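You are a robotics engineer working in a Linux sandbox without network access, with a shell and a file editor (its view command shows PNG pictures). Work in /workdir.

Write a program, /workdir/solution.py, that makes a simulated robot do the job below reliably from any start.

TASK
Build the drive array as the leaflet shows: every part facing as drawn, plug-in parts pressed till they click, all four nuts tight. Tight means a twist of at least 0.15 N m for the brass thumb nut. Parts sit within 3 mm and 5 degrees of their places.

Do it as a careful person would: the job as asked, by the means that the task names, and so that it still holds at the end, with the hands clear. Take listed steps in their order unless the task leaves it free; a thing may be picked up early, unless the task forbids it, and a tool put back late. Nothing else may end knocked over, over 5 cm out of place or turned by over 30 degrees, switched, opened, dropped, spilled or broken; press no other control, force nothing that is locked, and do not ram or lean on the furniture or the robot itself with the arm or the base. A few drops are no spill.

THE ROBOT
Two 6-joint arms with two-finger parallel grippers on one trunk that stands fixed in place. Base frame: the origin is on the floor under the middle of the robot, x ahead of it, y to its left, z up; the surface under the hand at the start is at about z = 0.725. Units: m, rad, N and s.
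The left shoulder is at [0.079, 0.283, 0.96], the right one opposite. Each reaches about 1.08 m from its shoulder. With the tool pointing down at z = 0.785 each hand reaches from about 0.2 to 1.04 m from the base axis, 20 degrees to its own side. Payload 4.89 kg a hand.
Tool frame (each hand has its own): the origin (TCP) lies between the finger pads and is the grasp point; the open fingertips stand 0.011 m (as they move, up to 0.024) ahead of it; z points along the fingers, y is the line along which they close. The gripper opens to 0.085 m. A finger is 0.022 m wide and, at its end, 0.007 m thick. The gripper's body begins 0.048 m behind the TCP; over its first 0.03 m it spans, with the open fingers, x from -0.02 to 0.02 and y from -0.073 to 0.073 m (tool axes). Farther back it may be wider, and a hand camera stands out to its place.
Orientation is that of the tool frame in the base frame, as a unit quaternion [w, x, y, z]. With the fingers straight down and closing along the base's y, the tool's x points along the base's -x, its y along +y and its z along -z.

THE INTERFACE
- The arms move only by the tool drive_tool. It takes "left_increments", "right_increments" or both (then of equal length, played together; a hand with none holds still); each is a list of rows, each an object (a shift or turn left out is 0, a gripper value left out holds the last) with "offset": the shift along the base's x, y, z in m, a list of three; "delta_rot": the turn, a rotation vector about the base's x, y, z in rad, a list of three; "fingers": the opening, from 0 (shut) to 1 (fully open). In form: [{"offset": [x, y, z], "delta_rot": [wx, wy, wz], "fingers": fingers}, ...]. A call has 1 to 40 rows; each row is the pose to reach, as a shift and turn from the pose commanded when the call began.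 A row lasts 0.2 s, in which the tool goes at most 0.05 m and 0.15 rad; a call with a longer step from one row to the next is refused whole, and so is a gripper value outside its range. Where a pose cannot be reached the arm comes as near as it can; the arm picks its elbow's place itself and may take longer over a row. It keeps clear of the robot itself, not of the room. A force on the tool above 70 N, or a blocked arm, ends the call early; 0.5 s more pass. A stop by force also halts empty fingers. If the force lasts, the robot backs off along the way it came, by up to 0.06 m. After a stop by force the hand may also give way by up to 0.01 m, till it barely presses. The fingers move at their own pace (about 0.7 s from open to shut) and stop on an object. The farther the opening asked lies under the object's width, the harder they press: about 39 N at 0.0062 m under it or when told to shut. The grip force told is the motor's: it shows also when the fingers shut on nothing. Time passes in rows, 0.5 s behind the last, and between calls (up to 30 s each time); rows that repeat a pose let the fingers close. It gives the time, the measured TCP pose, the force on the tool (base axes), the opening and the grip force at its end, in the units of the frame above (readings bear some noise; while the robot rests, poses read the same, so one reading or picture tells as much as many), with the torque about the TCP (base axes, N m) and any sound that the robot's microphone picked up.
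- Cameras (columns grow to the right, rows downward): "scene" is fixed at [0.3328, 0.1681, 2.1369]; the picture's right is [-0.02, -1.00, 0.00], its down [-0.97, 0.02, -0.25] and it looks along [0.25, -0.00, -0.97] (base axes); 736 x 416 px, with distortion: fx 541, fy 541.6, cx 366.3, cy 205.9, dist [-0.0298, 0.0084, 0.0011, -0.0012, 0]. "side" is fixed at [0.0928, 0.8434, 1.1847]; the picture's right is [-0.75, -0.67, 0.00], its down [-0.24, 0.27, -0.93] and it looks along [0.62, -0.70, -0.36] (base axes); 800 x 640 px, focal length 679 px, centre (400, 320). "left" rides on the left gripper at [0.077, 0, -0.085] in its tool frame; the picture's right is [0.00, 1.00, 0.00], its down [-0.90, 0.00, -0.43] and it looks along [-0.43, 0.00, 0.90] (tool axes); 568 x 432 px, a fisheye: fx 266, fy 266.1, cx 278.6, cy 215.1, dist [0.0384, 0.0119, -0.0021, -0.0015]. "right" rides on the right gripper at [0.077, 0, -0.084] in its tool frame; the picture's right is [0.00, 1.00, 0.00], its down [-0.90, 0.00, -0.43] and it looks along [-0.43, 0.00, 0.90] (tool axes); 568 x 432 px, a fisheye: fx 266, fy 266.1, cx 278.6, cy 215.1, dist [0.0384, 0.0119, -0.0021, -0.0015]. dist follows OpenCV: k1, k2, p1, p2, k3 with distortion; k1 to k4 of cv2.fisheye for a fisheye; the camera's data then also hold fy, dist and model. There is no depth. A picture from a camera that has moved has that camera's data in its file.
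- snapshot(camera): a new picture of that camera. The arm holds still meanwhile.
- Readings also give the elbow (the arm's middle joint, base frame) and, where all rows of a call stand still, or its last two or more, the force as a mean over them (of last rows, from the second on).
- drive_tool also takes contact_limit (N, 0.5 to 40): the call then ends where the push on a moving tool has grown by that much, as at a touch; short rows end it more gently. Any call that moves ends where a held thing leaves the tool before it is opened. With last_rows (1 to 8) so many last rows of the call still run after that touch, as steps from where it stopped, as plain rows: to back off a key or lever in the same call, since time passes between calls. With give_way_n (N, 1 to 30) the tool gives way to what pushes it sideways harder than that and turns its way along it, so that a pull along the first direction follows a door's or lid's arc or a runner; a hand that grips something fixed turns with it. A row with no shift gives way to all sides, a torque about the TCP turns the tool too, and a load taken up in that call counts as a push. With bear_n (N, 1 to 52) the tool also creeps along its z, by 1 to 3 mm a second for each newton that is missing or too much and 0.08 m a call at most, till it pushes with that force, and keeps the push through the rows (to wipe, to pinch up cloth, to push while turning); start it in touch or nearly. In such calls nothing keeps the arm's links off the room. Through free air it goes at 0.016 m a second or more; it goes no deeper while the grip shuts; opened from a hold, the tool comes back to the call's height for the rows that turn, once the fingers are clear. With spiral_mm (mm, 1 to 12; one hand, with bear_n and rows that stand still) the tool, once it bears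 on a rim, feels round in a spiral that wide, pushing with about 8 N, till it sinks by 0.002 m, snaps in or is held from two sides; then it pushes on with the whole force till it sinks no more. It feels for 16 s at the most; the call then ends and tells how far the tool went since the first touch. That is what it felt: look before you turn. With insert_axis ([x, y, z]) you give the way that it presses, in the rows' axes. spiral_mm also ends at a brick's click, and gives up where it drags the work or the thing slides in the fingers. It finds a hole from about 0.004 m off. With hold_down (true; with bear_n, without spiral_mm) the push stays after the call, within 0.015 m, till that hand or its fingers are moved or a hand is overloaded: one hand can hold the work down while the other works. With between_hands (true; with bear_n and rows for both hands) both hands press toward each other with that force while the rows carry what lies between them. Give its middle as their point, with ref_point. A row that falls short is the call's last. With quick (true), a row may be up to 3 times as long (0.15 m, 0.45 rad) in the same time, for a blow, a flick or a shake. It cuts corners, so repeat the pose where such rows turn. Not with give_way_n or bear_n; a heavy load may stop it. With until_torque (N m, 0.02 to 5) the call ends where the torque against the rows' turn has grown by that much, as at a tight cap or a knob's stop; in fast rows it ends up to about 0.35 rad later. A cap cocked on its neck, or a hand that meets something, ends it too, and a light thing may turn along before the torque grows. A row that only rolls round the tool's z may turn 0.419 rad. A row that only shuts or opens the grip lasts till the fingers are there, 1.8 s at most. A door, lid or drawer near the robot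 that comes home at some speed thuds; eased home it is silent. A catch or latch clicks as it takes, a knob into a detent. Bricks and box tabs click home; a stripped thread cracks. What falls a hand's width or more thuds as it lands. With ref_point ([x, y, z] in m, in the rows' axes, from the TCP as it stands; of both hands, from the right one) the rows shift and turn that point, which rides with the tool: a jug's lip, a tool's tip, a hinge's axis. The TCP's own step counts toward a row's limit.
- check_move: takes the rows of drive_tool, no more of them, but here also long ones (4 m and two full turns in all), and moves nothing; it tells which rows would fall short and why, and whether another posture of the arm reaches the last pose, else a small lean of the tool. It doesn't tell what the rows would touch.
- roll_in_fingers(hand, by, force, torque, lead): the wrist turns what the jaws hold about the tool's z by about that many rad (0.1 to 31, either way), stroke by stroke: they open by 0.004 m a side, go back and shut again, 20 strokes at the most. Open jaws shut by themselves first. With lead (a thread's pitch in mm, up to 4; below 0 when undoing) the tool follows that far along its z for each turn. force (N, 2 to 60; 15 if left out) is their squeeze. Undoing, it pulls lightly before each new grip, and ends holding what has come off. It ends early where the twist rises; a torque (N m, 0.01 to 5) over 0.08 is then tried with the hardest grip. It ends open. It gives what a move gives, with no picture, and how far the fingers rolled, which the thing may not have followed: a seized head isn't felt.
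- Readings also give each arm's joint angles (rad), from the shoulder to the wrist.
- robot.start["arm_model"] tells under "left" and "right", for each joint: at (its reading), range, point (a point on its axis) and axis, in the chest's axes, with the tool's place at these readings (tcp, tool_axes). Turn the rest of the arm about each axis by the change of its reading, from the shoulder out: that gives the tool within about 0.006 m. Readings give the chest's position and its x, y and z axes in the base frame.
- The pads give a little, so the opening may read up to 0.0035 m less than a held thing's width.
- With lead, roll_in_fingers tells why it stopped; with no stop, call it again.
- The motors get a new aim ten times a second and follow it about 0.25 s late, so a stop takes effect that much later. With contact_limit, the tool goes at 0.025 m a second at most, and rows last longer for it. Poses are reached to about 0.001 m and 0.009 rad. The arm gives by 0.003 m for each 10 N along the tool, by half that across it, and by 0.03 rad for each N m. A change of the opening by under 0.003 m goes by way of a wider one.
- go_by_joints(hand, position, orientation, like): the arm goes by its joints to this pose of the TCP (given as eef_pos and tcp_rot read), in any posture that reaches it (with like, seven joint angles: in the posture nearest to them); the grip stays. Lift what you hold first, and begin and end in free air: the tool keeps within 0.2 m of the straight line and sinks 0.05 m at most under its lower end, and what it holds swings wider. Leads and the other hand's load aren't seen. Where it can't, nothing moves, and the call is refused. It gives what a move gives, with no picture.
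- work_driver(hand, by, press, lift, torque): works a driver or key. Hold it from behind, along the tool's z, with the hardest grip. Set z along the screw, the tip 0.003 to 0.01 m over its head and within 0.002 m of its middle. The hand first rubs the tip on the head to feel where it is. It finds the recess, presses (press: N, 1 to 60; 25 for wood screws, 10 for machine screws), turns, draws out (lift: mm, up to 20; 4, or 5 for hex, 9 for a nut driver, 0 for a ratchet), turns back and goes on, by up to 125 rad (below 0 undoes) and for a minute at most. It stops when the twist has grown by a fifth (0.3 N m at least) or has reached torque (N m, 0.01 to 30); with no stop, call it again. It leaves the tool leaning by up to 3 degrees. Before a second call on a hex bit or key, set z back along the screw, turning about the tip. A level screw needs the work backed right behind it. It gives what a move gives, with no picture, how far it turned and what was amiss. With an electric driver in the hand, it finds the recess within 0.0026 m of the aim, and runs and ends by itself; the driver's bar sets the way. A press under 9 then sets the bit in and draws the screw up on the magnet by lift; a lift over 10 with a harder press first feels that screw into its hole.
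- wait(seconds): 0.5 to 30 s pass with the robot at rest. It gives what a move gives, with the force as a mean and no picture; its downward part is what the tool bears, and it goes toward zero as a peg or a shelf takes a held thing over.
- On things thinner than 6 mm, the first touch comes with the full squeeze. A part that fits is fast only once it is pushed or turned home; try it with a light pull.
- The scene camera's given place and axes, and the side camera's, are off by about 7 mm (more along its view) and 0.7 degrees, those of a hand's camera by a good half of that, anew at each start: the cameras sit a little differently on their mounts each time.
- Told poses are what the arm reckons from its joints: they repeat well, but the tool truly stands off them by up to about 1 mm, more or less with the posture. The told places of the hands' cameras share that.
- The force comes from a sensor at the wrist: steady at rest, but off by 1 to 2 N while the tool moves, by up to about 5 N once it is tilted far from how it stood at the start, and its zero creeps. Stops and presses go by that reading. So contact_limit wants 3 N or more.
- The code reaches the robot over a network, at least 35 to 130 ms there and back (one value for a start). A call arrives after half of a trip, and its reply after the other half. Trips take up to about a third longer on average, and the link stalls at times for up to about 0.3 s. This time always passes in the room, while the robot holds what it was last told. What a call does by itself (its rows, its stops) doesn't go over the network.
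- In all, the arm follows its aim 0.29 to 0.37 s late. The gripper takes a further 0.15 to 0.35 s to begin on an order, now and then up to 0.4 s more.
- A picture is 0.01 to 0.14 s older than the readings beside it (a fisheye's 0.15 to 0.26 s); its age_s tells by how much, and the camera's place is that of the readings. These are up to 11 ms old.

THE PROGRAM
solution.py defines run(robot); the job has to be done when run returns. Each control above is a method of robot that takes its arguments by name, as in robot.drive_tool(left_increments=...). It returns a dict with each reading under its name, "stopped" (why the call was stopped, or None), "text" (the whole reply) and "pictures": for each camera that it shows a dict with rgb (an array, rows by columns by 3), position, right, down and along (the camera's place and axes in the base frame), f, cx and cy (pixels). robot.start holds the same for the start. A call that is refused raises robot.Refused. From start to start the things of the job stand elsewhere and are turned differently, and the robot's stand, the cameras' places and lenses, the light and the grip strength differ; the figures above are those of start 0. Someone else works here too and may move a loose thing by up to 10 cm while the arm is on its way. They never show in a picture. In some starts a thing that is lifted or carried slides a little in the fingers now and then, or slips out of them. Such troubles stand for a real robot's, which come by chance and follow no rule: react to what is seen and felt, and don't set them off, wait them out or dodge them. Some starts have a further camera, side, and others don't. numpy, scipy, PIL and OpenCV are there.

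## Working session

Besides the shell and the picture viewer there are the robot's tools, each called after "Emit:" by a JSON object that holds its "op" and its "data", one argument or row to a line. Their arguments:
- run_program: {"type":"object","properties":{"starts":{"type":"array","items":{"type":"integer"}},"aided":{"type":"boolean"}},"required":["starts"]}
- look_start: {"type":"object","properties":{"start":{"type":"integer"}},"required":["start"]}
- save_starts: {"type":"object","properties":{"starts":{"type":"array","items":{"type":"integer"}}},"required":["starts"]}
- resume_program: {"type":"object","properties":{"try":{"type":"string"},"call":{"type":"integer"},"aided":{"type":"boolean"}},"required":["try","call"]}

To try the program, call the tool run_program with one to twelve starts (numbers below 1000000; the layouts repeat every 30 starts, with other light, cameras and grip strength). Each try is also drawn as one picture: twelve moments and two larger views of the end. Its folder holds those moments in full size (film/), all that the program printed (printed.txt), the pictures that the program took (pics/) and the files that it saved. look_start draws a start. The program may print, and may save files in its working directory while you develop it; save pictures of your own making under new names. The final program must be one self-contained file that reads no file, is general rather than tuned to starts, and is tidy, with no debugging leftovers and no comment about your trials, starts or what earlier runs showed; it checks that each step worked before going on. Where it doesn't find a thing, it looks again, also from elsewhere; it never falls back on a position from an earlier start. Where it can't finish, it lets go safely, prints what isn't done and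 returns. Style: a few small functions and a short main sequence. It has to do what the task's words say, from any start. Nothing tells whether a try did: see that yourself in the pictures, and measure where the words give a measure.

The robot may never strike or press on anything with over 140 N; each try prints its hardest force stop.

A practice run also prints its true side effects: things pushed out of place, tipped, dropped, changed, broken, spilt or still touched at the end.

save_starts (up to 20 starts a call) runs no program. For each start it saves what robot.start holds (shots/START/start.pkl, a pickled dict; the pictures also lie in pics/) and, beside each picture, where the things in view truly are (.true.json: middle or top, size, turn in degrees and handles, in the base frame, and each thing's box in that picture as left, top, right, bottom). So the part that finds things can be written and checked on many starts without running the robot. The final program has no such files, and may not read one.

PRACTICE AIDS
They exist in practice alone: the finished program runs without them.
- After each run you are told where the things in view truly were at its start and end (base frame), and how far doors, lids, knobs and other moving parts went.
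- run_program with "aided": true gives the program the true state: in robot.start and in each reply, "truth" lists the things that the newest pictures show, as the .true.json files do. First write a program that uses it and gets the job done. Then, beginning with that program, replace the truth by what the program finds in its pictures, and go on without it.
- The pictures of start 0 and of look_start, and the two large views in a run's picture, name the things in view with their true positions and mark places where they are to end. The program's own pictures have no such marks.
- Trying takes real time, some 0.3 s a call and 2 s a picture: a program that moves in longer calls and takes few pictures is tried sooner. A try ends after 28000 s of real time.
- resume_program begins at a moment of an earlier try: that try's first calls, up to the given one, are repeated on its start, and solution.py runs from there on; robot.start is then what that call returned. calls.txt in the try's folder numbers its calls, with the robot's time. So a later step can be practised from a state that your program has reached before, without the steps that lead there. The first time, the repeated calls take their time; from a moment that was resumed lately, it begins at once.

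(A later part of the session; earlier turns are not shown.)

View /workdir/v/a.png

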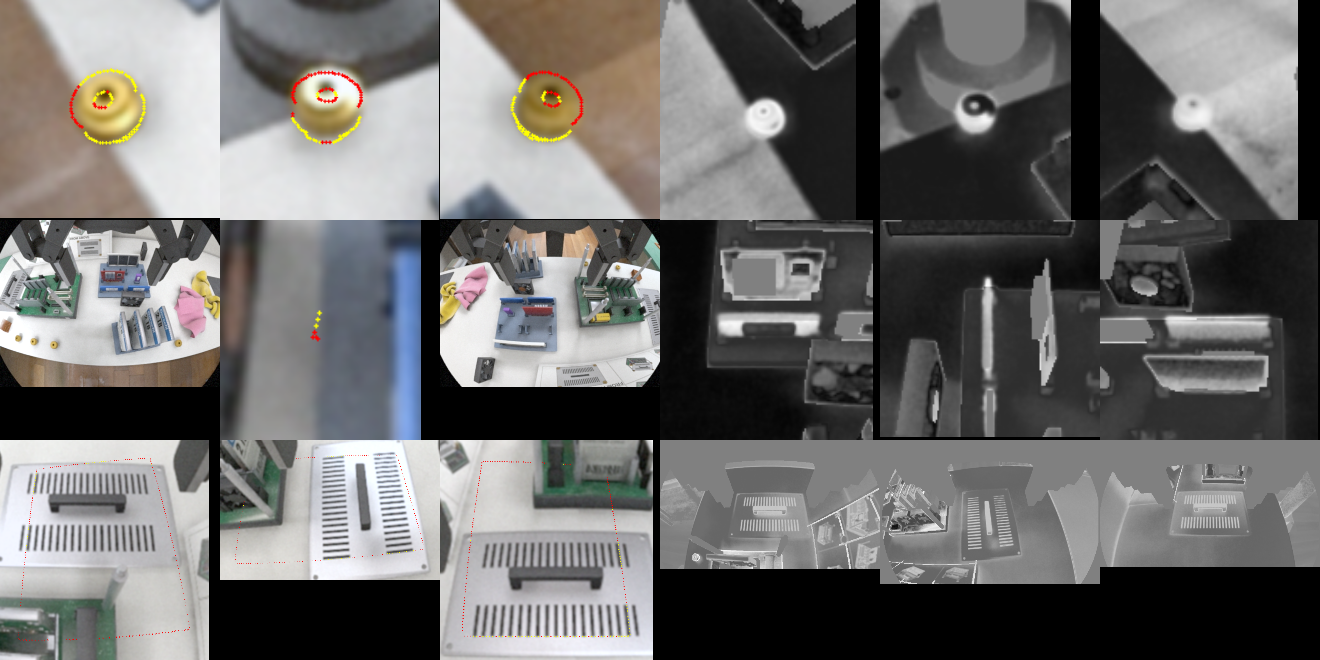

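```bash
cd /workdir && ls && wc -l src/*.py && cat build.sh && cat src/a_head.py src/b_models.py
```

```text
ba.py
base_dev.py
build.sh
cal24.pkl
cal9.pkl
core.py
dbg.py
dv.py
ed.py
exp1.py
exp2.py
exp3.py
exp4.py
exp_head.py
faces.py
geo.py
leaf.py
lf.py
lg.py
m1.py
m2.py
m3.py
map.py
ortho.py
pics
pl.py
pp.sh
runs
rv.py
sheet.py
shots
show.py
solution.py
src
src_011
start0
sv.py
sv2.py
sweep.pkl
sweep.py
t1.py
t2.py
t3.py
t4.py
t5.py
t6.py
tr.py
v
v1.py
wb.py
why.py
   67 src/a_head.py
  258 src/b_models.py
  206 src/c_vision.py
  243 src/c_xfind.py
  126 src/d_arm.py
  169 src/f_plan.py
  178 src/g_bench.py
  214 src/h_steps.py
   32 src/z_main.py
 1493 total
#!/bin/bash
# build.sh: with logging;  build.sh final: without
cd /workdir; cat src/*.py dbg.py > core.py
if [ "$1" = final ]; then cat src/*.py | grep -v '# DBG$' > solution.py; else cp core.py solution.py; fi
"""Builds the drive array as its leaflet shows.

Every thing is a small model of coloured solids. The models are fitted to the edges in the
pictures to find the things, and the same models keep the hands clear of them. The kit's own
axes: x to the right, y to the back, z up, with the origin in the middle of the underside.
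"""
import collections
import functools
import itertools

import cv2
import numpy as np
from scipy.optimize import least_squares
from scipy.spatial.transform import Rotation

MM = 0.001
TABLE = 0.725
X, Y, Z = np.eye(3)


class Trouble(Exception):
    """A step did not work."""


# ---------------------------------------------------------------- poses

def pose_of(place=(0, 0, 0), turn=(0, 0, 0)):
    pose = np.eye(4)
    pose[:3, :3] = Rotation.from_rotvec(turn).as_matrix()
    pose[:3, 3] = place
    return pose


def shifted(pose, shift):
    return pose_of(shift) @ pose


def turned(pose, turn):
    """The pose turned about its own origin, by a rotation vector in the room's axes."""
    return pose_of(pose[:3, 3], turn) @ shifted(pose, -pose[:3, 3])


def carry(pose, points):
    return np.asarray(points) @ pose[:3, :3].T + pose[:3, 3]


def turn_between(start, end):
    return Rotation.from_matrix(end[:3, :3] @ start[:3, :3].T).as_rotvec()


def swing_between(start, end):
    """The shortest turn from one direction to another."""
    normal = np.cross(start, end)
    return unit(normal) * np.arctan2(length(normal), start @ end)


def yaw_of(pose):
    return np.arctan2(pose[1, 0], pose[0, 0])


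def unit(vectors):
    return vectors / (np.linalg.norm(vectors, axis=-1, keepdims=True) + 1e-12)


inverse = np.linalg.inv
length = np.linalg.norm


# ---------------------------------------------------------------- models (sizes in mm)

# Colours as shares of the table's white. UNSEEN solids hide things and are kept clear of,
# but their looks are not relied on.
WHITE, UNSEEN = (1, 1, 1), (np.nan,) * 3
BLACK, DARK, STEEL, BRIGHT = (.12, .12, .12), (.22, .22, .22), (.55, .56, .58), (.8, .8, .82)
GREEN, CREAM, SLATE, BLUE = (.1, .32, .18), (.72, .68, .55), (.3, .37, .47), (.1, .27, .65)
YELLOW, BRASS, COPPER, ORANGE = (.95, .75, .1), (.7, .5, .12), (.55, .25, .12), (.75, .35, .12)
PURPLE, RED, CONTACTS = (.45, .17, .65), (.55, .12, .12), (.45, .38, .2)


def box(x, y, wide, deep, low, high, colour, round_about=-1):
    """A solid: a box, or a cylinder about the given axis."""
    return x - wide / 2, y - deep / 2, low, x + wide / 2, y + deep / 2, high, *colour, round_about


def frame(x, y, wide, deep, low, high, colour, wall=2.5):
    """Four walls, by their outer size."""
    return ([box(x + s * (wide - wall) / 2, y, wall, deep, low, high, colour) for s in (-1, 1)]
            + [box(x, y + s * (deep - wall) / 2, wide, wall, low, high, colour) for s in (-1, 1)])


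def guides(x, y, wide, deep, low, high, colour, lips=8):
    """Two channels that hold an upright part by its ends, by their outer size."""
    return [solid for s in (-1, 1) for solid in (
        box(x + s * (wide - 2.5) / 2, y, 2.5, deep, low, high, colour),
        box(x + s * (wide - lips) / 2, y - deep / 2 + 1, lips, 2, low, high, colour),
        box(x + s * (wide - lips) / 2, y + deep / 2 - 1, lips, 2, low, high, colour))]


def drive_cage(x, y, low, high, colour):
    """Two ribbed walls with four slots between them."""
    ribs = [(-28, 12.5), (0, 12.5), (28, 12.5), (-50.5, 2), (50.5, 2)]
    return [solid for s in (-1, 1) for solid in (
        box(x, y + s * 37.8, 103, 2, low, high, colour),
        *[box(x + at, y + s * 33.5, wide, 7, low, high, colour) for at, wide in ribs])]


class Model:
    """A set of solids."""

    def __init__(self, solids):
        rows = np.array(solids, float)
        self.low, self.high = rows[:, :3] * MM, rows[:, 3:6] * MM
        self.colour, self.round = rows[:, 6:9], rows[:, 9].astype(int)
        self.middles, self.halves = (self.low + self.high) / 2, (self.high - self.low) / 2
        self.middle = (self.low.min(0) + self.high.max(0)) / 2
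        self.size = self.high.max(0) - self.low.min(0)
        self.radius = length(self.size) / 2

    def outline(self):
        """Points along the edges, and the tangents there."""
        seen = np.flatnonzero(np.isfinite(self.colour[:, 0]))
        return np.hsplit(np.vstack([self.edges(i, MM + self.radius / 70) for i in seen]), 2)

    def skin(self):
        """Points on the surface, from the middle, with the side that they face and their colour."""
        steps, rows = np.arange(-self.radius, self.radius, np.sqrt(self.size @ np.roll(self.size, 1) / 160)), []
        for axis, sign in itertools.product(range(3), (-1, 1)):
            normal, a, b = sign * np.roll(np.eye(3), -axis, axis=0)
            rays = unit(np.array([s * a + t * b - 10 * normal for s in steps for t in steps]))
            depths, colours = cast(self.middle + 10 * normal, rays, [Thing('', np.eye(4), shape=self)])
            rows += [[*(10 * normal + depth * ray), *normal, *colour]
                     for depth, ray, colour in zip(depths, rays, colours) if np.isfinite(depth + colour[0])]
        return np.hsplit(np.array(rows), 3)

    def edges(self, i, spacing):
        middle, half, rows = self.middles[i], self.halves[i], []
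        for axis in range(3):
            a, b, c = np.roll(np.diag(half), -axis, axis=0)
            if self.round[i] < 0:
                count = int(2 * half[axis] / spacing)
                rows += [[*(middle + a * (2 * k + 1 - count) / count + b * s + c * t), *unit(a)]
                         for k in range(count) for s in (-1, 1) for t in (-1, 1)]
            elif self.round[i] == axis:
                for t in np.linspace(0, 2 * np.pi, max(12, int(7 * length(b) / spacing)), False):
                    rows += [[*(middle + a * s + b * np.cos(t) + c * np.sin(t)),
                              *unit(c * np.cos(t) - b * np.sin(t))] for s in (-1, 1)]
        return np.reshape(rows, (-1, 6))


POSTS = [(-106, 71), (106, -71), (106, 71), (-106, -71)]
SOLIDS = {
    'base': [
        box(0, 0, 200, 130, 0, 3, UNSEEN), box(0, 0, 231, 161, 3, 21.5, DARK),
        box(0, 0, 229.5, 159.5, 21, 22.6, GREEN),
        box(66.2, 28, 30, 30, 22, 26, BRIGHT),
        *frame(66.1, 28, 44.6, 44.6, 22, 31.5, BLACK, 2), *frame(66.1, 64.1, 55.3, 23.7, 22, 32.5, BLACK),
        *[solid for y in (-5.2, -26.2) for solid in (
            box(64, y, 72, 8.5, 22, 32.5, CREAM), *guides(64, y, 74.5, 10, 22, 42.5, CREAM, 6))],
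        box(64, -47.2, 48, 6.4, 22, 32.5, BLACK), *guides(64, -47.3, 76, 7.7, 22, 50.5, BLACK, 6),
        *frame(64, -69.6, 17.4, 10, 22, 35.5, BRIGHT, 2),
        *guides(-65, 50, 67, 21.6, 22, 51.5, BLACK), *guides(3, 50, 67, 21.6, 22, 51.5, BLACK),
        *guides(-38.2, -66.1, 119, 13, 22, 51.5, BLACK), *drive_cage(-40.2, -12, 22, 67, STEEL),
        *[box(x, -12, 9.8, 48.6, 22, 26.5, BLACK) for x in (-82, -54, -26, 2)],
        *[box(x, y, 11, 11, 22, 136, UNSEEN, 2) for x, y in POSTS],
        *[box(x, y, 6, 6, 136, 149, UNSEEN, 2) for x, y in POSTS]],
    'tray': [
        box(0, 0, 168, 150, 0, 8, SLATE), *guides(0, 60, 119, 12, 8, 20, SLATE),
        *[solid for x in (-41, 41) for solid in guides(x, 22, 67, 21, 8, 20, SLATE, 6)],
        *[solid for x in (-41, 41) for solid in guides(x, -56, 75, 10, 8, 20, SLATE)],
        *guides(-38, -20, 76, 8, 8, 20, SLATE), *frame(42, -20, 18, 11, 8, 18, SLATE)],
    'rack': [box(0, 0, 124, 86, 0, 8, SLATE), box(0, 0, 84, 60, 7, 8.2, BLACK), *drive_cage(0, 0, 8, 24, SLATE)],
    'battery': [box(0, 0, 50, 18, 0, 20, YELLOW), box(17.5, 0, 5, 18.4, 0, 20.2, BLACK)],
    'memory module': [box(0, 0, 68, 4, 5, 30, BLUE), box(0, 0, 68, 1.6, 0, 5, CONTACTS),
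                      box(0, -2, 35, 0.2, 10, 24, BRIGHT)],
    'heat sink': [box(0, 0, 40, 40, 0, 24, COPPER)],
    'boot stick': [box(0, 0, 17, 8, 12, 41, PURPLE), box(0, 0, 12, 4.5, 0, 12, BRIGHT),
                   box(0, -4, 8, 0.2, 18, 36, BRIGHT)],
    'controller card': [box(0, 0, 70, 1.6, 0, 54, RED), box(-12, -4, 30, 7, 15, 47, UNSEEN),
                        box(0, 0, 42, 1.7, 0, 4, CONTACTS), box(20, -1, 12, 1, 31, 43, BLACK)],
    'fan': [box(0, 0, 60, 15, 0, 60, BLACK), box(0, -7.5, 20, 0.4, 20, 40, ORANGE, 1)],
    'dust filter': [box(0, 0, 112, 6, 0, 56, WHITE), box(0, 0, 104, 6.2, 4, 52, DARK)],
    'drive': [box(0, 0, 9.5, 70, 0, 100, (.9, .9, .92)), box(4.5, 0, 0.6, 70, 0, 100, (.2, .26, .24)),
              box(-4.5, 0, 0.6, 70, 0, 82, (.62, .62, .62)), box(-4.5, 0, 0.6, 70, 82, 100, (.2, .38, .6))],
    'top plate': [
        box(0, 0, 230, 160, 0, 3, STEEL), box(0, 0, 93, 13, 20, 28, BLACK),
        *[box(x, 0, 12, 13, 3, 20, BLACK) for x in (-40, 40)],
        *[box(x, y, 4, 36, 2, 3.1, BLACK) for x in range(-81, 82, 9) for y in (-42, 42)],
        *[box(x, y, 8, 8, 0, 3.1, UNSEEN, 2) for x, y in POSTS]],
    'nut': [box(0, 0, 22, 22, 6, 14, BRASS, 2), box(0, 0, 15, 15, 0, 6, BRASS, 2),
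            box(0, 0, 6, 6, -0.1, 14.1, BLACK, 2)],
    'leaflet': [
        box(0, 0, 420, 300, -30, 0, WHITE), box(121, -105, 96, 66, 0, 0.1, STEEL),
        *[box(x, -30, 4, 258, 0, 0.1, DARK) for x in (-202, 40, 202)],
        *[box(x, 13, 4, 172, 0, 0.1, DARK) for x in (-121, -40, 121)],
        *[box(0, y, 404, 4, 0, 0.1, DARK) for y in (-142, -56, 30, 117)]],
    'wall': [box(0, 350, 4000, 60, 0, 2000, WHITE)],
}

# How many turns about the upright leave a part as it was.
SYMMETRY = {'heat sink': 2, 'top plate': 2, 'nut': 8}

# The turns that lay a part on each of its sides; the first leaves it upright.
RESTS = np.array([pose_of(turn=np.pi / 2 * turn) for turn in (0 * X, X, -X, Y, -Y, 2 * X)])

# What the tray and the rack hold, and where (mm).
HOLDS = {
    'tray': (('memory module', -41, -56, 8), ('memory module', 41, -56, 8),
             ('controller card', -38, -20, 8), ('boot stick', 42, -20, 8), ('dust filter', 0, 60, 8)),
    'rack': tuple(('drive', x, 0, 8) for x in (-42, -14, 14, 42)),
}


@functools.cache
def model_of(kind, load=()):
    """A thing's model, together with the parts that it carries."""
    return Model(SOLIDS[kind] + [np.add(solid, [*place, *place, 0, 0, 0, 0])
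                                 for part, *place in load for solid in SOLIDS[part]])


def fingertip(opening):
    """How far the fingertips stand ahead of the TCP (m) at this opening (m)."""
    return np.sqrt(0.0575 ** 2 - (opening / 2 - 0.0057) ** 2) - 0.033


@functools.cache
def gripper(opening):
    """The hand's solids in the tool frame."""
    pad, tip, swing = opening / 2 / MM, fingertip(opening) / MM, opening / 0.085
    solids = [box(0, 0, 40, 76, -100, -48, UNSEEN), box(-43, 0, 26, 30, -118, -80, UNSEEN),
              box(55, 0, 46, 10, -125, -102, UNSEEN), box(0, 0, 76, 44, -290, -98, UNSEEN),
              box(0, 0, 44, 76, -290, -98, UNSEEN), box(0, 0, 62, 62, -290, -98, UNSEEN)]
    outer = np.linspace((pad + 25, tip - 50), (55.5 + 7 * swing, -65 - 22 * swing), 7)
    inner = np.linspace((pad + 8, tip - 44), (13, -76), 7)
    for s in (-1, 1):
        solids += [box(0, s * (pad + 3.6), 22, 7.2, tip - 10, tip, UNSEEN),
                   box(0, s * (pad + 6), 22, 12, tip - 38, tip - 10, UNSEEN),
                   box(0, s * (pad + 14), 30, 20, tip - 52, tip - 38, UNSEEN),
                   *[box(0, s * y, 39, 14, z - 7, z + 7, UNSEEN) for y, z in inner[:5]],
                   box(0, s * 45, 30, 20, -92, -60, UNSEEN),
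                   *[box(0, s * y, 30, 15, z - 7, z + 7, UNSEEN) for y, z in outer]]
    return Model(solids)


CAMERA_BOX = Model([box(82, 0, 38, 28, -115, -81, UNSEEN)])


class Thing:
    """A thing at a pose. Its load lists the parts that it carries, as (kind, x, y, z).

    A fallen part may lie any way, and on top of other things.
    """

    def __init__(self, kind, pose, load=(), shape=None, fallen=False):
        self.kind, self.pose, self.load, self.shape, self.fallen = kind, pose, load, shape, fallen

    @property
    def model(self):
        return self.shape or model_of(self.kind, self.load)

    @property
    def middle(self):
        return carry(self.pose, self.model.middle)

    @property
    def rest(self):
        """Which of the RESTS the thing is nearest to."""
        return int(np.argmax(RESTS[:, 2, :3] @ self.pose[2, :3]))

    def at(self, pose):
        return Thing(self.kind, pose, self.load, self.shape, self.fallen)

    def part(self, slot):
        """The part in a slot of this thing, or, with no slot, the thing itself."""
        return Thing(slot[0], self.pose @ pose_of(np.array(slot[1:]) * MM)) if slot else self


def cast(origin, rays, things):
    """How far each ray goes, and the colour that it meets."""
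    depth, colour = np.full(len(rays), np.inf), np.ones((len(rays), 3))
    for thing in things:
        model, towards = thing.model, thing.middle - origin
        near = np.flatnonzero(length(np.cross(rays, towards), axis=1) < model.radius)
        if not near.size:
            continue
        start = carry(inverse(thing.pose), origin)
        way = (rays[near] @ thing.pose[:3, :3]).T[:, :, None] + 1e-12
        a, b = (model.low - start).T[:, None] / way, (model.high - start).T[:, None] / way
        enter, leave = np.minimum(a, b).max(0), np.maximum(a, b).min(0)
        for i in np.flatnonzero(model.round >= 0):
            across = np.arange(3) != model.round[i]
            off, flat = (start - model.middles[i])[across], way[across, :, 0]
            square = (flat ** 2).sum(0)
            closest = -off @ flat / square
            chord = closest ** 2 - (off @ off - model.halves[i][across][0] ** 2) / square
            chord = np.sign(chord) * np.sqrt(abs(chord))
            enter[:, i] = np.maximum(enter[:, i], closest - chord)
            leave[:, i] = np.minimum(leave[:, i], closest + chord)
        enter[(enter > leave) | (enter < 0)] = np.inf
        first, reach = enter.argmin(1), enter.min(1)
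        nearer = reach < depth[near]
        depth[near[nearer]], colour[near[nearer]] = reach[nearer], model.colour[first[nearer]]
    return depth, colour


def gap(thing, others, enough=0.02):
    """The least gap between a thing and the others (below 0 where they overlap)."""
    least, mine, middles = enough, thing.pose[:3, :3].T, carry(thing.pose, thing.model.middles)
    for other in others:
        theirs, model = other.pose[:3, :3].T, other.model
        apart = abs(carry(inverse(other.pose), middles) - model.middle) - model.size / 2
        near = (apart - thing.model.halves @ abs(mine @ theirs.T)).max(1) < least
        if near.any():
            crossed = np.cross(mine[:, None], theirs).reshape(9, 3)
            axes = np.vstack([mine, theirs, unit(crossed[length(crossed, axis=1) > 0.01])]).T
            apart = (middles[near] @ axes)[:, None] - carry(other.pose, model.middles) @ axes
            spans = (thing.model.halves[near] @ abs(mine @ axes))[:, None] + model.halves @ abs(theirs @ axes)
            least = min(least, (abs(apart) - spans).max(2).min())
    return least


def lowest(things):
    return min((carry(thing.pose, thing.model.middles)[:, 2]
                - thing.model.halves @ abs(thing.pose[2, :3])).min() for thing in things)
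```

```bash
cd /workdir && cat src/c_vision.py src/c_xfind.py
```

```text
# ---------------------------------------------------------------- fitting models to pictures

class View:
    """A picture, scaled so that the table is white, with its camera."""

    def __init__(self, picture, mount=None, hands=()):
        self.told = pose_of(picture['position'])
        self.told[:3, :3] = Rotation.from_matrix(
            np.column_stack([picture[axis] for axis in ('right', 'down', 'along')])).as_matrix()
        self.pose, self.hands = self.told if mount is None else self.told @ mount, list(hands)
        self.focus = np.array([picture['f'], picture.get('fy', picture['f'])])
        self.centre = np.array([picture['cx'], picture['cy']])
        self.fisheye = picture.get('model') == 'fisheye'
        self.dist = np.array(picture.get('dist', np.zeros(5)), float)
        rgb = cv2.GaussianBlur(picture['rgb'].astype(np.float32), (0, 0), 0.7)
        pixels = rgb[::4, ::4].reshape(-1, 3)
        lightness = pixels.min(1)
        low, high = np.percentile(lightness, (80, 92))
        self.image = rgb / np.median(pixels[(lightness >= low) & (lightness <= high)], axis=0)

    @property
    def eye(self):
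        return self.pose[:3, 3]

    def distort(self, flat):
        """Points of the ideal picture plane as the lens shows them."""
        k, square = self.dist, (flat ** 2).sum(-1, keepdims=True)
        if self.fisheye:
            return flat * (1 + square * (k[0] + square * (k[1] + square * (k[2] + square * k[3]))))
        return (flat * (1 + square * (k[0] + square * (k[1] + square * k[4])))
                + 2 * flat * (flat @ k[[3, 2]])[..., None] + square * k[[3, 2]])

    def project(self, points):
        local = (points - self.eye) @ self.pose[:3, :3]
        flat, ahead = local[..., :2], local[..., 2:]
        if self.fisheye:
            flat = unit(flat) * np.arctan2(length(flat, axis=-1, keepdims=True), ahead)
        else:
            flat = flat / np.maximum(ahead, 1e-3)
        return self.distort(flat) * self.focus + self.centre

    def rays(self, pixels):
        shown = flat = (pixels - self.centre) / self.focus
        for _ in range(6):
            flat = flat + shown - self.distort(flat)
        angle = length(flat, axis=-1, keepdims=True)
        angle = angle if self.fisheye else np.arctan(angle)
        return np.concatenate([unit(flat) * np.sin(angle), np.cos(angle)], -1) @ self.pose[:3, :3].T

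    def inside(self, pixels):
        inside = ((pixels > 3) & (pixels < np.array(self.image.shape[1::-1]) - 4)).all(-1)
        return inside & (length(pixels - self.centre, axis=-1) < 280) if self.fisheye else inside

    def colours(self, pixels):
        pixels = np.asarray(pixels, np.float32)
        return cv2.remap(self.image, pixels, None, cv2.INTER_LINEAR, borderMode=cv2.BORDER_REPLICATE)

    def shows(self, points):
        """The colour seen towards each point, and whether it is in the picture."""
        pixels = self.project(points)
        return self.colours(pixels.reshape(-1, *pixels.shape[-2:])).reshape(points.shape), self.inside(pixels)

    def expects(self, points, things):
        """For each point: whether the things hide it, the colour they show, how steeply it is seen."""
        away = points - self.eye
        depth, colour = cast(self.eye, unit(away).reshape(-1, 3), [*things, *self.hands])
        hidden = depth.reshape(away.shape[:-1]) < length(away, axis=-1) - 0.005
        return hidden, colour.reshape(away.shape), -unit(away)[..., 2]


class Edges:
    """The edge points of a thing that a view should show, with the change of colour at each."""

    def __init__(self, view, thing, others):
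        local, tangents = thing.model.outline
        points = carry(thing.pose, local)
        pixels = view.project(points)
        along = view.project(points + 1e-4 * tangents @ thing.pose[:3, :3].T) - pixels
        normals = unit(along[:, ::-1] * (1, -1))
        scene, keep = [thing, *others, *view.hands], np.flatnonzero(view.inside(pixels))
        away = points[keep] - view.eye
        keep = keep[cast(view.eye, unit(away), scene)[0] > length(away, axis=1) - 0.4 * MM]
        before, after = (cast(view.eye, view.rays(pixels[keep] + s * normals[keep]), scene)[1]
                         for s in (-0.8, 0.8))
        clear = length(after - before, axis=1) > 0.1
        self.view, self.change = view, (after - before)[clear]
        self.local, self.normals = local[keep[clear]], normals[keep[clear]]

    def offsets(self, pose):
        return (self.view.project(carry(pose, self.local)) * self.normals).sum(1)

    def profile(self, pose, span):
        """How well the picture shows each edge, at half-pixel steps across it (0 to 1)."""
        steps = np.arange(-span - 2, span + 3)[:, None] / 2
        pixels = self.view.project(carry(pose, self.local))[:, None] + steps * self.normals[:, None]
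        colours = self.view.colours(pixels)
        change = np.einsum('nsc,nc->ns', colours[:, 4:] - colours[:, :-4], unit(self.change))
        return np.maximum(change, 0) / (abs(change) + 0.04 + 0.15 * length(self.change, axis=1)[:, None])

    def nearest(self, pose, span):
        """The offset (pixels) and strength of the best edge near each point."""
        profile = self.profile(pose, span + 1)
        steps = np.arange(-span, span + 1)
        left, middle, right = profile[:, :-2], profile[:, 1:-1], profile[:, 2:]
        peaks = middle * ((middle >= left) & (middle > right))
        best = (peaks * (1 - 0.5 * (steps / span) ** 2)).argmax(1)
        rows = np.arange(len(best)), best
        fine = (right - left)[rows] / np.maximum((2 * middle - left - right)[rows], 1e-6) / 2
        return (steps[best] + np.clip(fine, -0.5, 0.5)) / 2, peaks[rows]


def visible_edges(thing, views, others):
    return [edges for view in views if len((edges := Edges(view, thing, others)).local)]


def moved(thing, freedoms, amounts):
    """The thing's pose after shifts and turns about its middle (rows of six, the room's axes)."""
    step = amounts @ freedoms
    return pose_of(thing.middle + step[:3], step[3:]) @ shifted(thing.pose, -thing.middle)


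def slopes(thing, seen, freedoms):
    """How far each edge point moves across its edge for each freedom (pixels)."""
    return np.vstack([np.column_stack([
        (edges.offsets(moved(thing, freedoms, 0.01 * one)) - edges.offsets(thing.pose)) / 0.01
        for one in np.eye(len(freedoms))]) for edges in seen])


def search(thing, views, others, freedoms):
    """Tries a grid over up to three freedoms; gives the best pose and its mean edge strength."""
    seen = visible_edges(thing, views, others)
    if sum(len(edges.local) for edges in seen) < 12:
        return thing, 0.0
    slope = slopes(thing, seen, freedoms)
    counts = np.clip(np.percentile(abs(slope), 90, axis=0) / 1.2, 1, 9 if len(freedoms) > 2 else 35)
    grid = np.array(list(itertools.product(*[np.linspace(-1, 1, 2 * int(n) + 1) for n in counts])))
    span, every = int(min(2 * abs(slope).sum(1).max(), 120)) + 2, len(slope) // 400 + 1
    profile = np.vstack([edges.profile(thing.pose, span) for edges in seen])[::every]
    at = np.clip(np.rint(2 * grid @ slope[::every].T).astype(int) + span, 0, 2 * span)
    scores = profile[np.arange(len(profile)), at].mean(1)
    return thing.at(moved(thing, freedoms, grid[scores.argmax()])), scores.max()


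def weighted_step(slope, offsets, strengths, sofar):
    """A robust least-squares step, drawn gently towards the first guess."""
    step = np.zeros(slope.shape[1])
    for scale in (2.0, 1.0, 0.7, 0.7):
        weights = strengths ** 2 / (1 + ((offsets - slope @ step) / scale) ** 2) ** 2
        step = np.linalg.solve(slope.T * weights @ slope + np.eye(len(step)),
                               slope.T * weights @ offsets - sofar)
    return step


def refine(thing, views, others, freedoms):
    """Settles the model on the edges; gives it and the share of its edges that are found."""
    sofar = np.zeros(len(freedoms))
    for span in (7, 5, 3):
        seen = visible_edges(thing, views, others)
        if sum(len(edges.local) for edges in seen) < 12:
            return thing, 0.0
        for _ in range(2):
            offsets, strengths = np.hstack([edges.nearest(thing.pose, span) for edges in seen])
            slope = slopes(thing, seen, freedoms)
            step = weighted_step(slope, offsets, strengths, sofar)
            thing, sofar = thing.at(moved(thing, freedoms, step)), sofar + step
    return thing, np.mean((abs(offsets - slope @ step) < 1.2) & (strengths > 0.35))


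def on_table(shift, turn):
    return np.diag([shift, shift, 0, 0, 0, turn])[[0, 1, 5]]


def any_way(shift, turn):
    return np.diag([shift] * 3 + [turn] * 3)


def fit(thing, views, others, freedoms):
    """Settles the model both from where it is and from the best place of a grid; gives the better fit."""
    searched = search(search(thing, views, others, freedoms)[0], views, others, freedoms / 4)[0]
    return max((refine(one, views, others, freedoms) for one in (searched, thing)), key=lambda pair: pair[1])


def calibrate(views, thing, others):
    """Finds the camera's error on its mount, and the thing's pose, from views from several sides."""
    marks = []
    for view in views:
        seen = fit(thing, [view], others, on_table(0.016, 0.05))[0]
        seen, share = refine(seen, [view], others, any_way(0.005, 0.02))
        if share > 0.45:
            edges = Edges(view, seen, others)
            offsets, strengths = edges.nearest(seen.pose, 3)
            marks.append((edges, edges.offsets(seen.pose) + offsets, strengths))
    if len(marks) < 3:
        raise Trouble(f'the {thing.kind} is not seen well enough')

    def misses(amounts):
        pose = moved(thing, on_table(1, 1), amounts[6:])
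        for view in views:
            view.pose = view.told @ pose_of(amounts[:3], amounts[3:6])
        return np.concatenate([amounts[:6] / 0.002, *[
            (edges.offsets(pose) - found) * strengths for edges, found, strengths in marks]])

    amounts = least_squares(misses, np.zeros(9), x_scale=0.01).x
    amounts = least_squares(misses, amounts, x_scale=0.01, loss='cauchy', f_scale=0.5).x
    return pose_of(amounts[:3], amounts[3:6]), thing.at(moved(thing, on_table(1, 1), amounts[6:]))

# ---------------------------------------------------------------- finding things

# The patch that gives a thing away: its colour, its height and its half width (mm).
MARKS = {'base': (GREEN, 23, 70), 'tray': (SLATE, 8, 60), 'rack': (SLATE, 30, 50),
         'top plate': (STEEL, 3, 60), 'heat sink': (COPPER, 18, 16), 'battery': (YELLOW, 15, 11),
         'fan': (BLACK, 35, 14), 'nut': (BRASS, 11, 8), 'memory module': (BLUE, 12, 18),
         'boot stick': (PURPLE, 12, 9), 'controller card': (RED, 12, 25), 'dust filter': (DARK, 12, 30),
         'drive': ((.3, .36, .38), 15, 30)}
LEANS = {'fan': (0, 1.05, -1.05)}
PITCHES = {'rack': 0.028, 'top plate': 0.009}
SURE, CERTAIN = 0.35, {'fan': 0.7, 'rack': 0.38}
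SPREAD = np.random.default_rng(0).uniform(-0.5, 0.5, (600, 3))


def spots_in(thing, count, margin=0.0):
    return carry(thing.pose, thing.model.middle + (thing.model.size + margin) * SPREAD[:count])


def table_grid(centre, reach, cell, height=0.0):
    steps = np.arange(-reach, reach + cell / 2, cell)
    return np.stack(np.meshgrid(centre[0] + steps, centre[1] + steps, TABLE + height), -1)[:, :, 0]


def tone(colours):
    """Hue and saturation, with lightness counting for less."""
    level = np.mean(colours, -1, keepdims=True)
    return np.concatenate([(colours - level) / (level + 0.1), 0.4 * np.log(level + 0.1)], -1)


def likeness(seen, colour, behind):
    """Near 1 where what is seen differs from what lies behind as the colour does, else near 0."""
    change, expected = tone(seen) - tone(behind), tone(colour) - tone(behind)
    aligned = np.maximum((unit(change) * unit(expected)).sum(-1), 0) ** 8
    ratio = length(change, axis=-1) / (length(expected, axis=-1) + 0.02)
    return aligned * np.minimum(np.minimum(1.6 * ratio, 2 / (ratio + 0.01)), 1)


def agreement(thing, views, others):
    """How well the pictures show the thing's colours in its place (0 to 1)."""
    spots, likes = spots_in(thing, 600), []
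    for view in views:
        colour, behind = view.expects(spots, [thing, *others])[1], view.expects(spots, others)[1]
        seen, inside = view.shows(spots)
        likes += list(likeness(seen, colour, behind)[inside & (length(colour - behind, axis=1) > 0.15)])
    return np.mean(likes) if len(likes) > 30 else 0.0


def in_sight(thing, view, others):
    """The share of a thing that a view shows."""
    spots = spots_in(thing, 60)
    return np.mean(view.shows(spots)[1] & ~view.expects(spots, others)[0])


def bare(places, radius, views, others):
    """The share of a ring around each place that shows the white table or a known thing."""
    angles = np.linspace(0, 2 * np.pi, 12, False)[:, None]
    rings = places[:, None] * (1, 1, 0) + radius * (np.cos(angles) * X + np.sin(angles) * Y) + TABLE * Z
    white, weight = 0.0, 0.01
    for view in views:
        (seen, inside), (hidden, behind, steep) = view.shows(rings), view.expects(rings, others)
        worth = inside * np.where(hidden, 0.2, 1) * steep * np.isfinite(behind[..., 0])
        white += worth * (hidden | (seen.min(-1) > np.maximum(0.55, 0.8 * seen.max(-1))))
        weight += worth
    return (white / weight).mean(1)


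def patches(kind, views, others, centre, reach):
    """The places, likeliest first, of a thing's patch of colour that no other thing accounts for."""
    colour, height, half = MARKS[kind]
    cell = max(half * MM / 3, reach / 120)
    grid, like, weight = table_grid(centre, reach, cell, height * MM), 0, 0.3
    for view in views:
        (seen, inside), (hidden, behind, steep) = view.shows(grid), view.expects(grid, others)
        like += (inside & ~hidden) * steep * np.nan_to_num(likeness(seen, np.array(colour), behind))
        weight += (inside & ~hidden) * steep
    near, wide = (cv2.GaussianBlur(like / weight, (0, 0), spread * half * MM / cell) for spread in (0.7, 2.2))
    stands_out = near - 1.3 * wide
    peaks = (stands_out == cv2.dilate(stands_out, np.ones((7, 7)))) & (stands_out > 0.015)
    places = grid[peaks][np.argsort(-stands_out[peaks])]
    return places[bare(places, model_of(kind).radius + 0.015, views, others) > 0.3] if len(places) else []


def stood(thing, place, turn):
    """The thing turned as given, with its middle over a place, resting at the table's height."""
    pose = pose_of(place) @ turn @ pose_of(-thing.model.middle)
    return thing.at(shifted(pose, (TABLE - lowest([thing.at(pose)])) * Z))


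def settled(thing):
    """The thing laid flat on the table, if it all but lies so."""
    swing = swing_between(thing.pose[:3, :3] @ RESTS[thing.rest, 2, :3], Z)
    flat = stood(thing, thing.middle, pose_of(turn=swing) @ shifted(thing.pose, -thing.pose[:3, 3]))
    return flat if length(swing) < 0.07 and length(flat.middle - thing.middle) < 0.003 else thing


def best_views(thing, views, others):
    """The views that show the most of a thing."""
    worths = [in_sight(thing, view, others) ** 2 / length(thing.middle - view.eye) for view in views]
    count = 5 if thing.kind == 'nut' or thing.fallen else 3
    return [views[k] for k in np.argsort(worths)[::-1][:count] if worths[k] >= 0.4 * max(worths)]


def slid(thing, views, others, reach):
    """The thing slid over the table to where the pictures are most like it, and how like that is."""
    spots, likes = spots_in(thing, 200, 0.025), 0
    shifts = (table_grid((0, 0), 4, 1) * (reach / 4, reach / 4, 0)).reshape(-1, 3)
    for view in views:
        expected = tone(view.expects(spots, [thing, *others])[1])
        known = np.isfinite(expected[:, 0]) & view.shows(spots)[1]
        if known.sum() > 30:
            seen = tone(view.shows(spots[known] + shifts[:, None])[0])
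            seen, expected = (a - a.mean(-2, keepdims=True) for a in (seen, expected[known]))
            likes += unit(seen.reshape(len(shifts), -1)) @ unit(expected.ravel()) / len(views)
    return thing.at(shifted(thing.pose, shifts[np.argmax(likes)])), np.max(likes)


def facing(thing, views, others, lead):
    """The thing, which starts with a lead, or the same turned half round: whichever the hues show."""
    twin, spots = thing.at(thing.pose @ pose_of(turn=np.pi * Z)), spots_in(thing, 600)
    for view in views:
        seen, inside = view.shows(spots)
        seen, own, other = (tone(colours)[inside, :3] for colours in (
            seen, *(view.expects(spots, [one, *others])[1] for one in (thing, twin))))
        lead += np.nansum(length(seen - other, axis=1) - length(seen - own, axis=1))
        lead += 2 * np.nansum(seen * (own - other))
    return thing if lead >= 0 else twin


def finned(sink, views):
    """The heat sink, turned so that its fins run along its y."""
    top, lead = carry(sink.pose, table_grid((0, 0), 0.015, MM, sink.model.size[2] - TABLE)), 0.0
    for view in views:
        seen, inside = view.shows(top)
        along_x, along_y = (np.median(abs(np.diff(seen.sum(-1).mean(axis), 2))) for axis in (0, 1))
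        lead += (along_x - along_y) * inside.all()
    return sink if lead >= 0 else sink.at(sink.pose @ pose_of(turn=np.pi / 2 * Z))


def judged(thing, views, others, freedoms, lead=0.0):
    """The thing fitted to the pictures' edges, and how sure it is that it is there (0 to 1)."""
    thing, share = fit(thing, views, others, freedoms)
    if thing.kind in ('rack', 'battery', 'fan') and (twin := facing(thing, views, others, lead)) is not thing:
        thing, share = refine(twin, views, others, freedoms)
    for step in np.array([1, -1]) * PITCHES[thing.kind] if thing.kind in PITCHES else ():
        while (beside := refine(thing.at(thing.pose @ pose_of(step * X)), views, others, freedoms))[1] > share:
            thing, share = beside
    if thing.kind == 'fan' or thing.fallen:
        thing = settled(refine(thing, views, others, any_way(0.006, 0.15))[0])
        thing, share = refine(thing, views, others, freedoms)
    if thing.kind == 'heat sink':
        thing = finned(thing, views)
    thing.parts=(share,agreement(thing, views, others))  # DBG
    plausible = gap(thing, others) > -0.012 and max(in_sight(thing, view, others) for view in views) > 0.45
    return thing, share * np.sqrt(agreement(thing, views, others)) * plausible


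def gain_map(view, colours, others, place, reach):
    """For the pixels around a place: their corner, the depth of what is known to lie there, and how
    much better each colour accounts for them than that does."""
    corners = view.project(place + reach * np.array(list(itertools.product((-1, 1), repeat=3))))
    low, high = np.clip([corners.min(0), corners.max(0)], 0, view.image.shape[1::-1]).astype(int)
    pixels = np.stack(np.meshgrid(*np.ogrid[low[0]:high[0] + 3, low[1]:high[1] + 3]), -1).astype(float)
    depth, behind = cast(view.eye, view.rays(pixels).reshape(-1, 3), [*others, *view.hands])
    known = tone(behind.reshape(len(pixels), -1, 1, 3))
    change, expected = tone(view.colours(pixels))[:, :, None] - known, tone(colours) - known
    ratio = np.clip((change * expected).sum(-1) / ((expected ** 2).sum(-1) + 1e-6), 0.5, 1.4)[..., None]
    gain = np.minimum(length(change, axis=-1), 0.5) - np.minimum(length(change - ratio * expected, axis=-1), 0.5)
    return low, depth.reshape(pixels.shape[:2]), np.nan_to_num(gain) * view.inside(pixels)[..., None]


def tumbled(thing, place, views, others):
    """The part, lying any way near a place, as it best accounts for the pictures' colours."""
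    model, random = thing.model, np.random.default_rng(0)
    points, normals, colours = model.skin
    colours, which = np.unique(colours, axis=0, return_inverse=True)
    maps = [gain_map(view, colours, others, place, model.radius + 0.04) for view in views]

    def gains(turns, middles):
        spots, facings = (np.einsum('nij,pj->npi', turns.as_matrix(), one) for one in (points, normals))
        middles[:, 2] = np.maximum(middles[:, 2], TABLE - spots[..., 2].min(1))
        total = 0
        for view, (corner, depth, gain) in zip(views, maps):
            away = spots + middles[:, None] - view.eye
            pixels = np.rint(view.project(away + view.eye) - corner).astype(int)
            column, row = np.clip(pixels, 0, np.array(depth.shape[::-1]) - 1).transpose(2, 0, 1)
            shown = np.maximum(-(unit(away) * facings).sum(-1), 0) * (length(away, axis=-1) < depth[row, column] + MM)
            total += (shown * gain[row, column, which.ravel()]).sum(1)
        return total

    cube = Rotation.create_group('O')
    turns = Rotation.from_rotvec(random.uniform(0, 7, (2000, 1)) * Z) * cube[random.integers(24, size=2000)]
    middles = place + random.uniform((-0.03, -0.03, -0.04), (0.03, 0.03, 0.06), (2000, 3))
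    for scale in np.geomspace(1, 0.03, 24):
        best = np.tile(np.argsort(-gains(turns, middles))[:30], 10)
        steps = scale * random.normal(size=(300, 6)) * (np.arange(300) >= 30)[:, None]
        turns = Rotation.from_rotvec(0.35 * steps[:, :3]) * turns[best]
        turns[240:] = turns[240:] * cube[random.integers(24, size=60)]
        middles = middles[best] + (0.004 + model.radius / 6) * steps[:, 3:]
    return thing.at(pose_of(middles[0], turns[0].as_rotvec()) @ pose_of(-model.middle))


def find_at(thing, place, views, others):
    """The thing as it fits best near a place, turned any way, and how sure that is."""
    if thing.fallen:
        return judged(tumbled(thing, place, views, others), views, others, on_table(0.004, 0.1), lead=25)
    turns, radius, found = 24, thing.model.radius, [(thing, 0.0)]
    for lean in LEANS.get(thing.kind, [0]):
        guesses = [stood(thing, place, pose_of(turn=2 * np.pi * k / turns * Z) @ pose_of(turn=lean * X))
                   for k in range(turns // SYMMETRY.get(thing.kind, 1))]
        for reach, shown, keep in ((0.01 + 0.55 * radius, views[:2], 8), (0.004 + 0.2 * radius, views, 3)):
            ranked = sorted((slid(guess, shown, others, reach) for guess in guesses), key=lambda pair: -pair[1])
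            guesses = [guess for guess, like in ranked[:keep] if like > max(0.2, 0.8 * ranked[0][1])]
        found += [judged(guess, views, others, on_table(0.004 + radius / 20, np.pi / turns)) for guess in guesses]
        if max(sure for _, sure in found) > 0.7:
            break
    return max(found, key=lambda pair: pair[1])


def find_all(thing, count, views, others, centre, reach):
    """Up to so many things of a kind within reach of a place on the table."""
    certain, likely = [], []
    thing.spare=[]  # DBG
    for place in patches(thing.kind, views, others, centre, reach)[:6 + 3 * count]:
        if len(certain) < count and all(length(place - one.middle) > one.model.radius for one in certain):
            shown = best_views(stood(thing, place, np.eye(4)), views, others + certain)
            one, sure = find_at(thing, place, shown, others + certain)
            if sure > CERTAIN.get(thing.kind, 0.45):
                certain.append(one)
            elif sure > SURE:
                likely.append((sure, one))
            else: thing.spare.append(one)  # DBG
    found = certain + [one for _, one in sorted(likely, key=lambda pair: -pair[0])]
    thing.spare+=found[count:]  # DBG
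    return [one for k, one in enumerate(found) if gap(one, found[:k]) > -0.006][:count]


def find_leaflet(base, views, offsets):
    """The leaflet, which leans back behind the base, near one of these offsets along it."""
    upright = base.pose @ pose_of((0, 0.126, 0), 1.016 * X) @ pose_of(0.15 * Y)
    leeway = np.hstack([base.pose[:3, :2].T * [[0.025], [0.02]], np.zeros((2, 3))])
    return max((search(Thing('leaflet', upright @ pose_of(x * X)), views, [base], leeway)
                for x in offsets), key=lambda found: found[1])[0]
```

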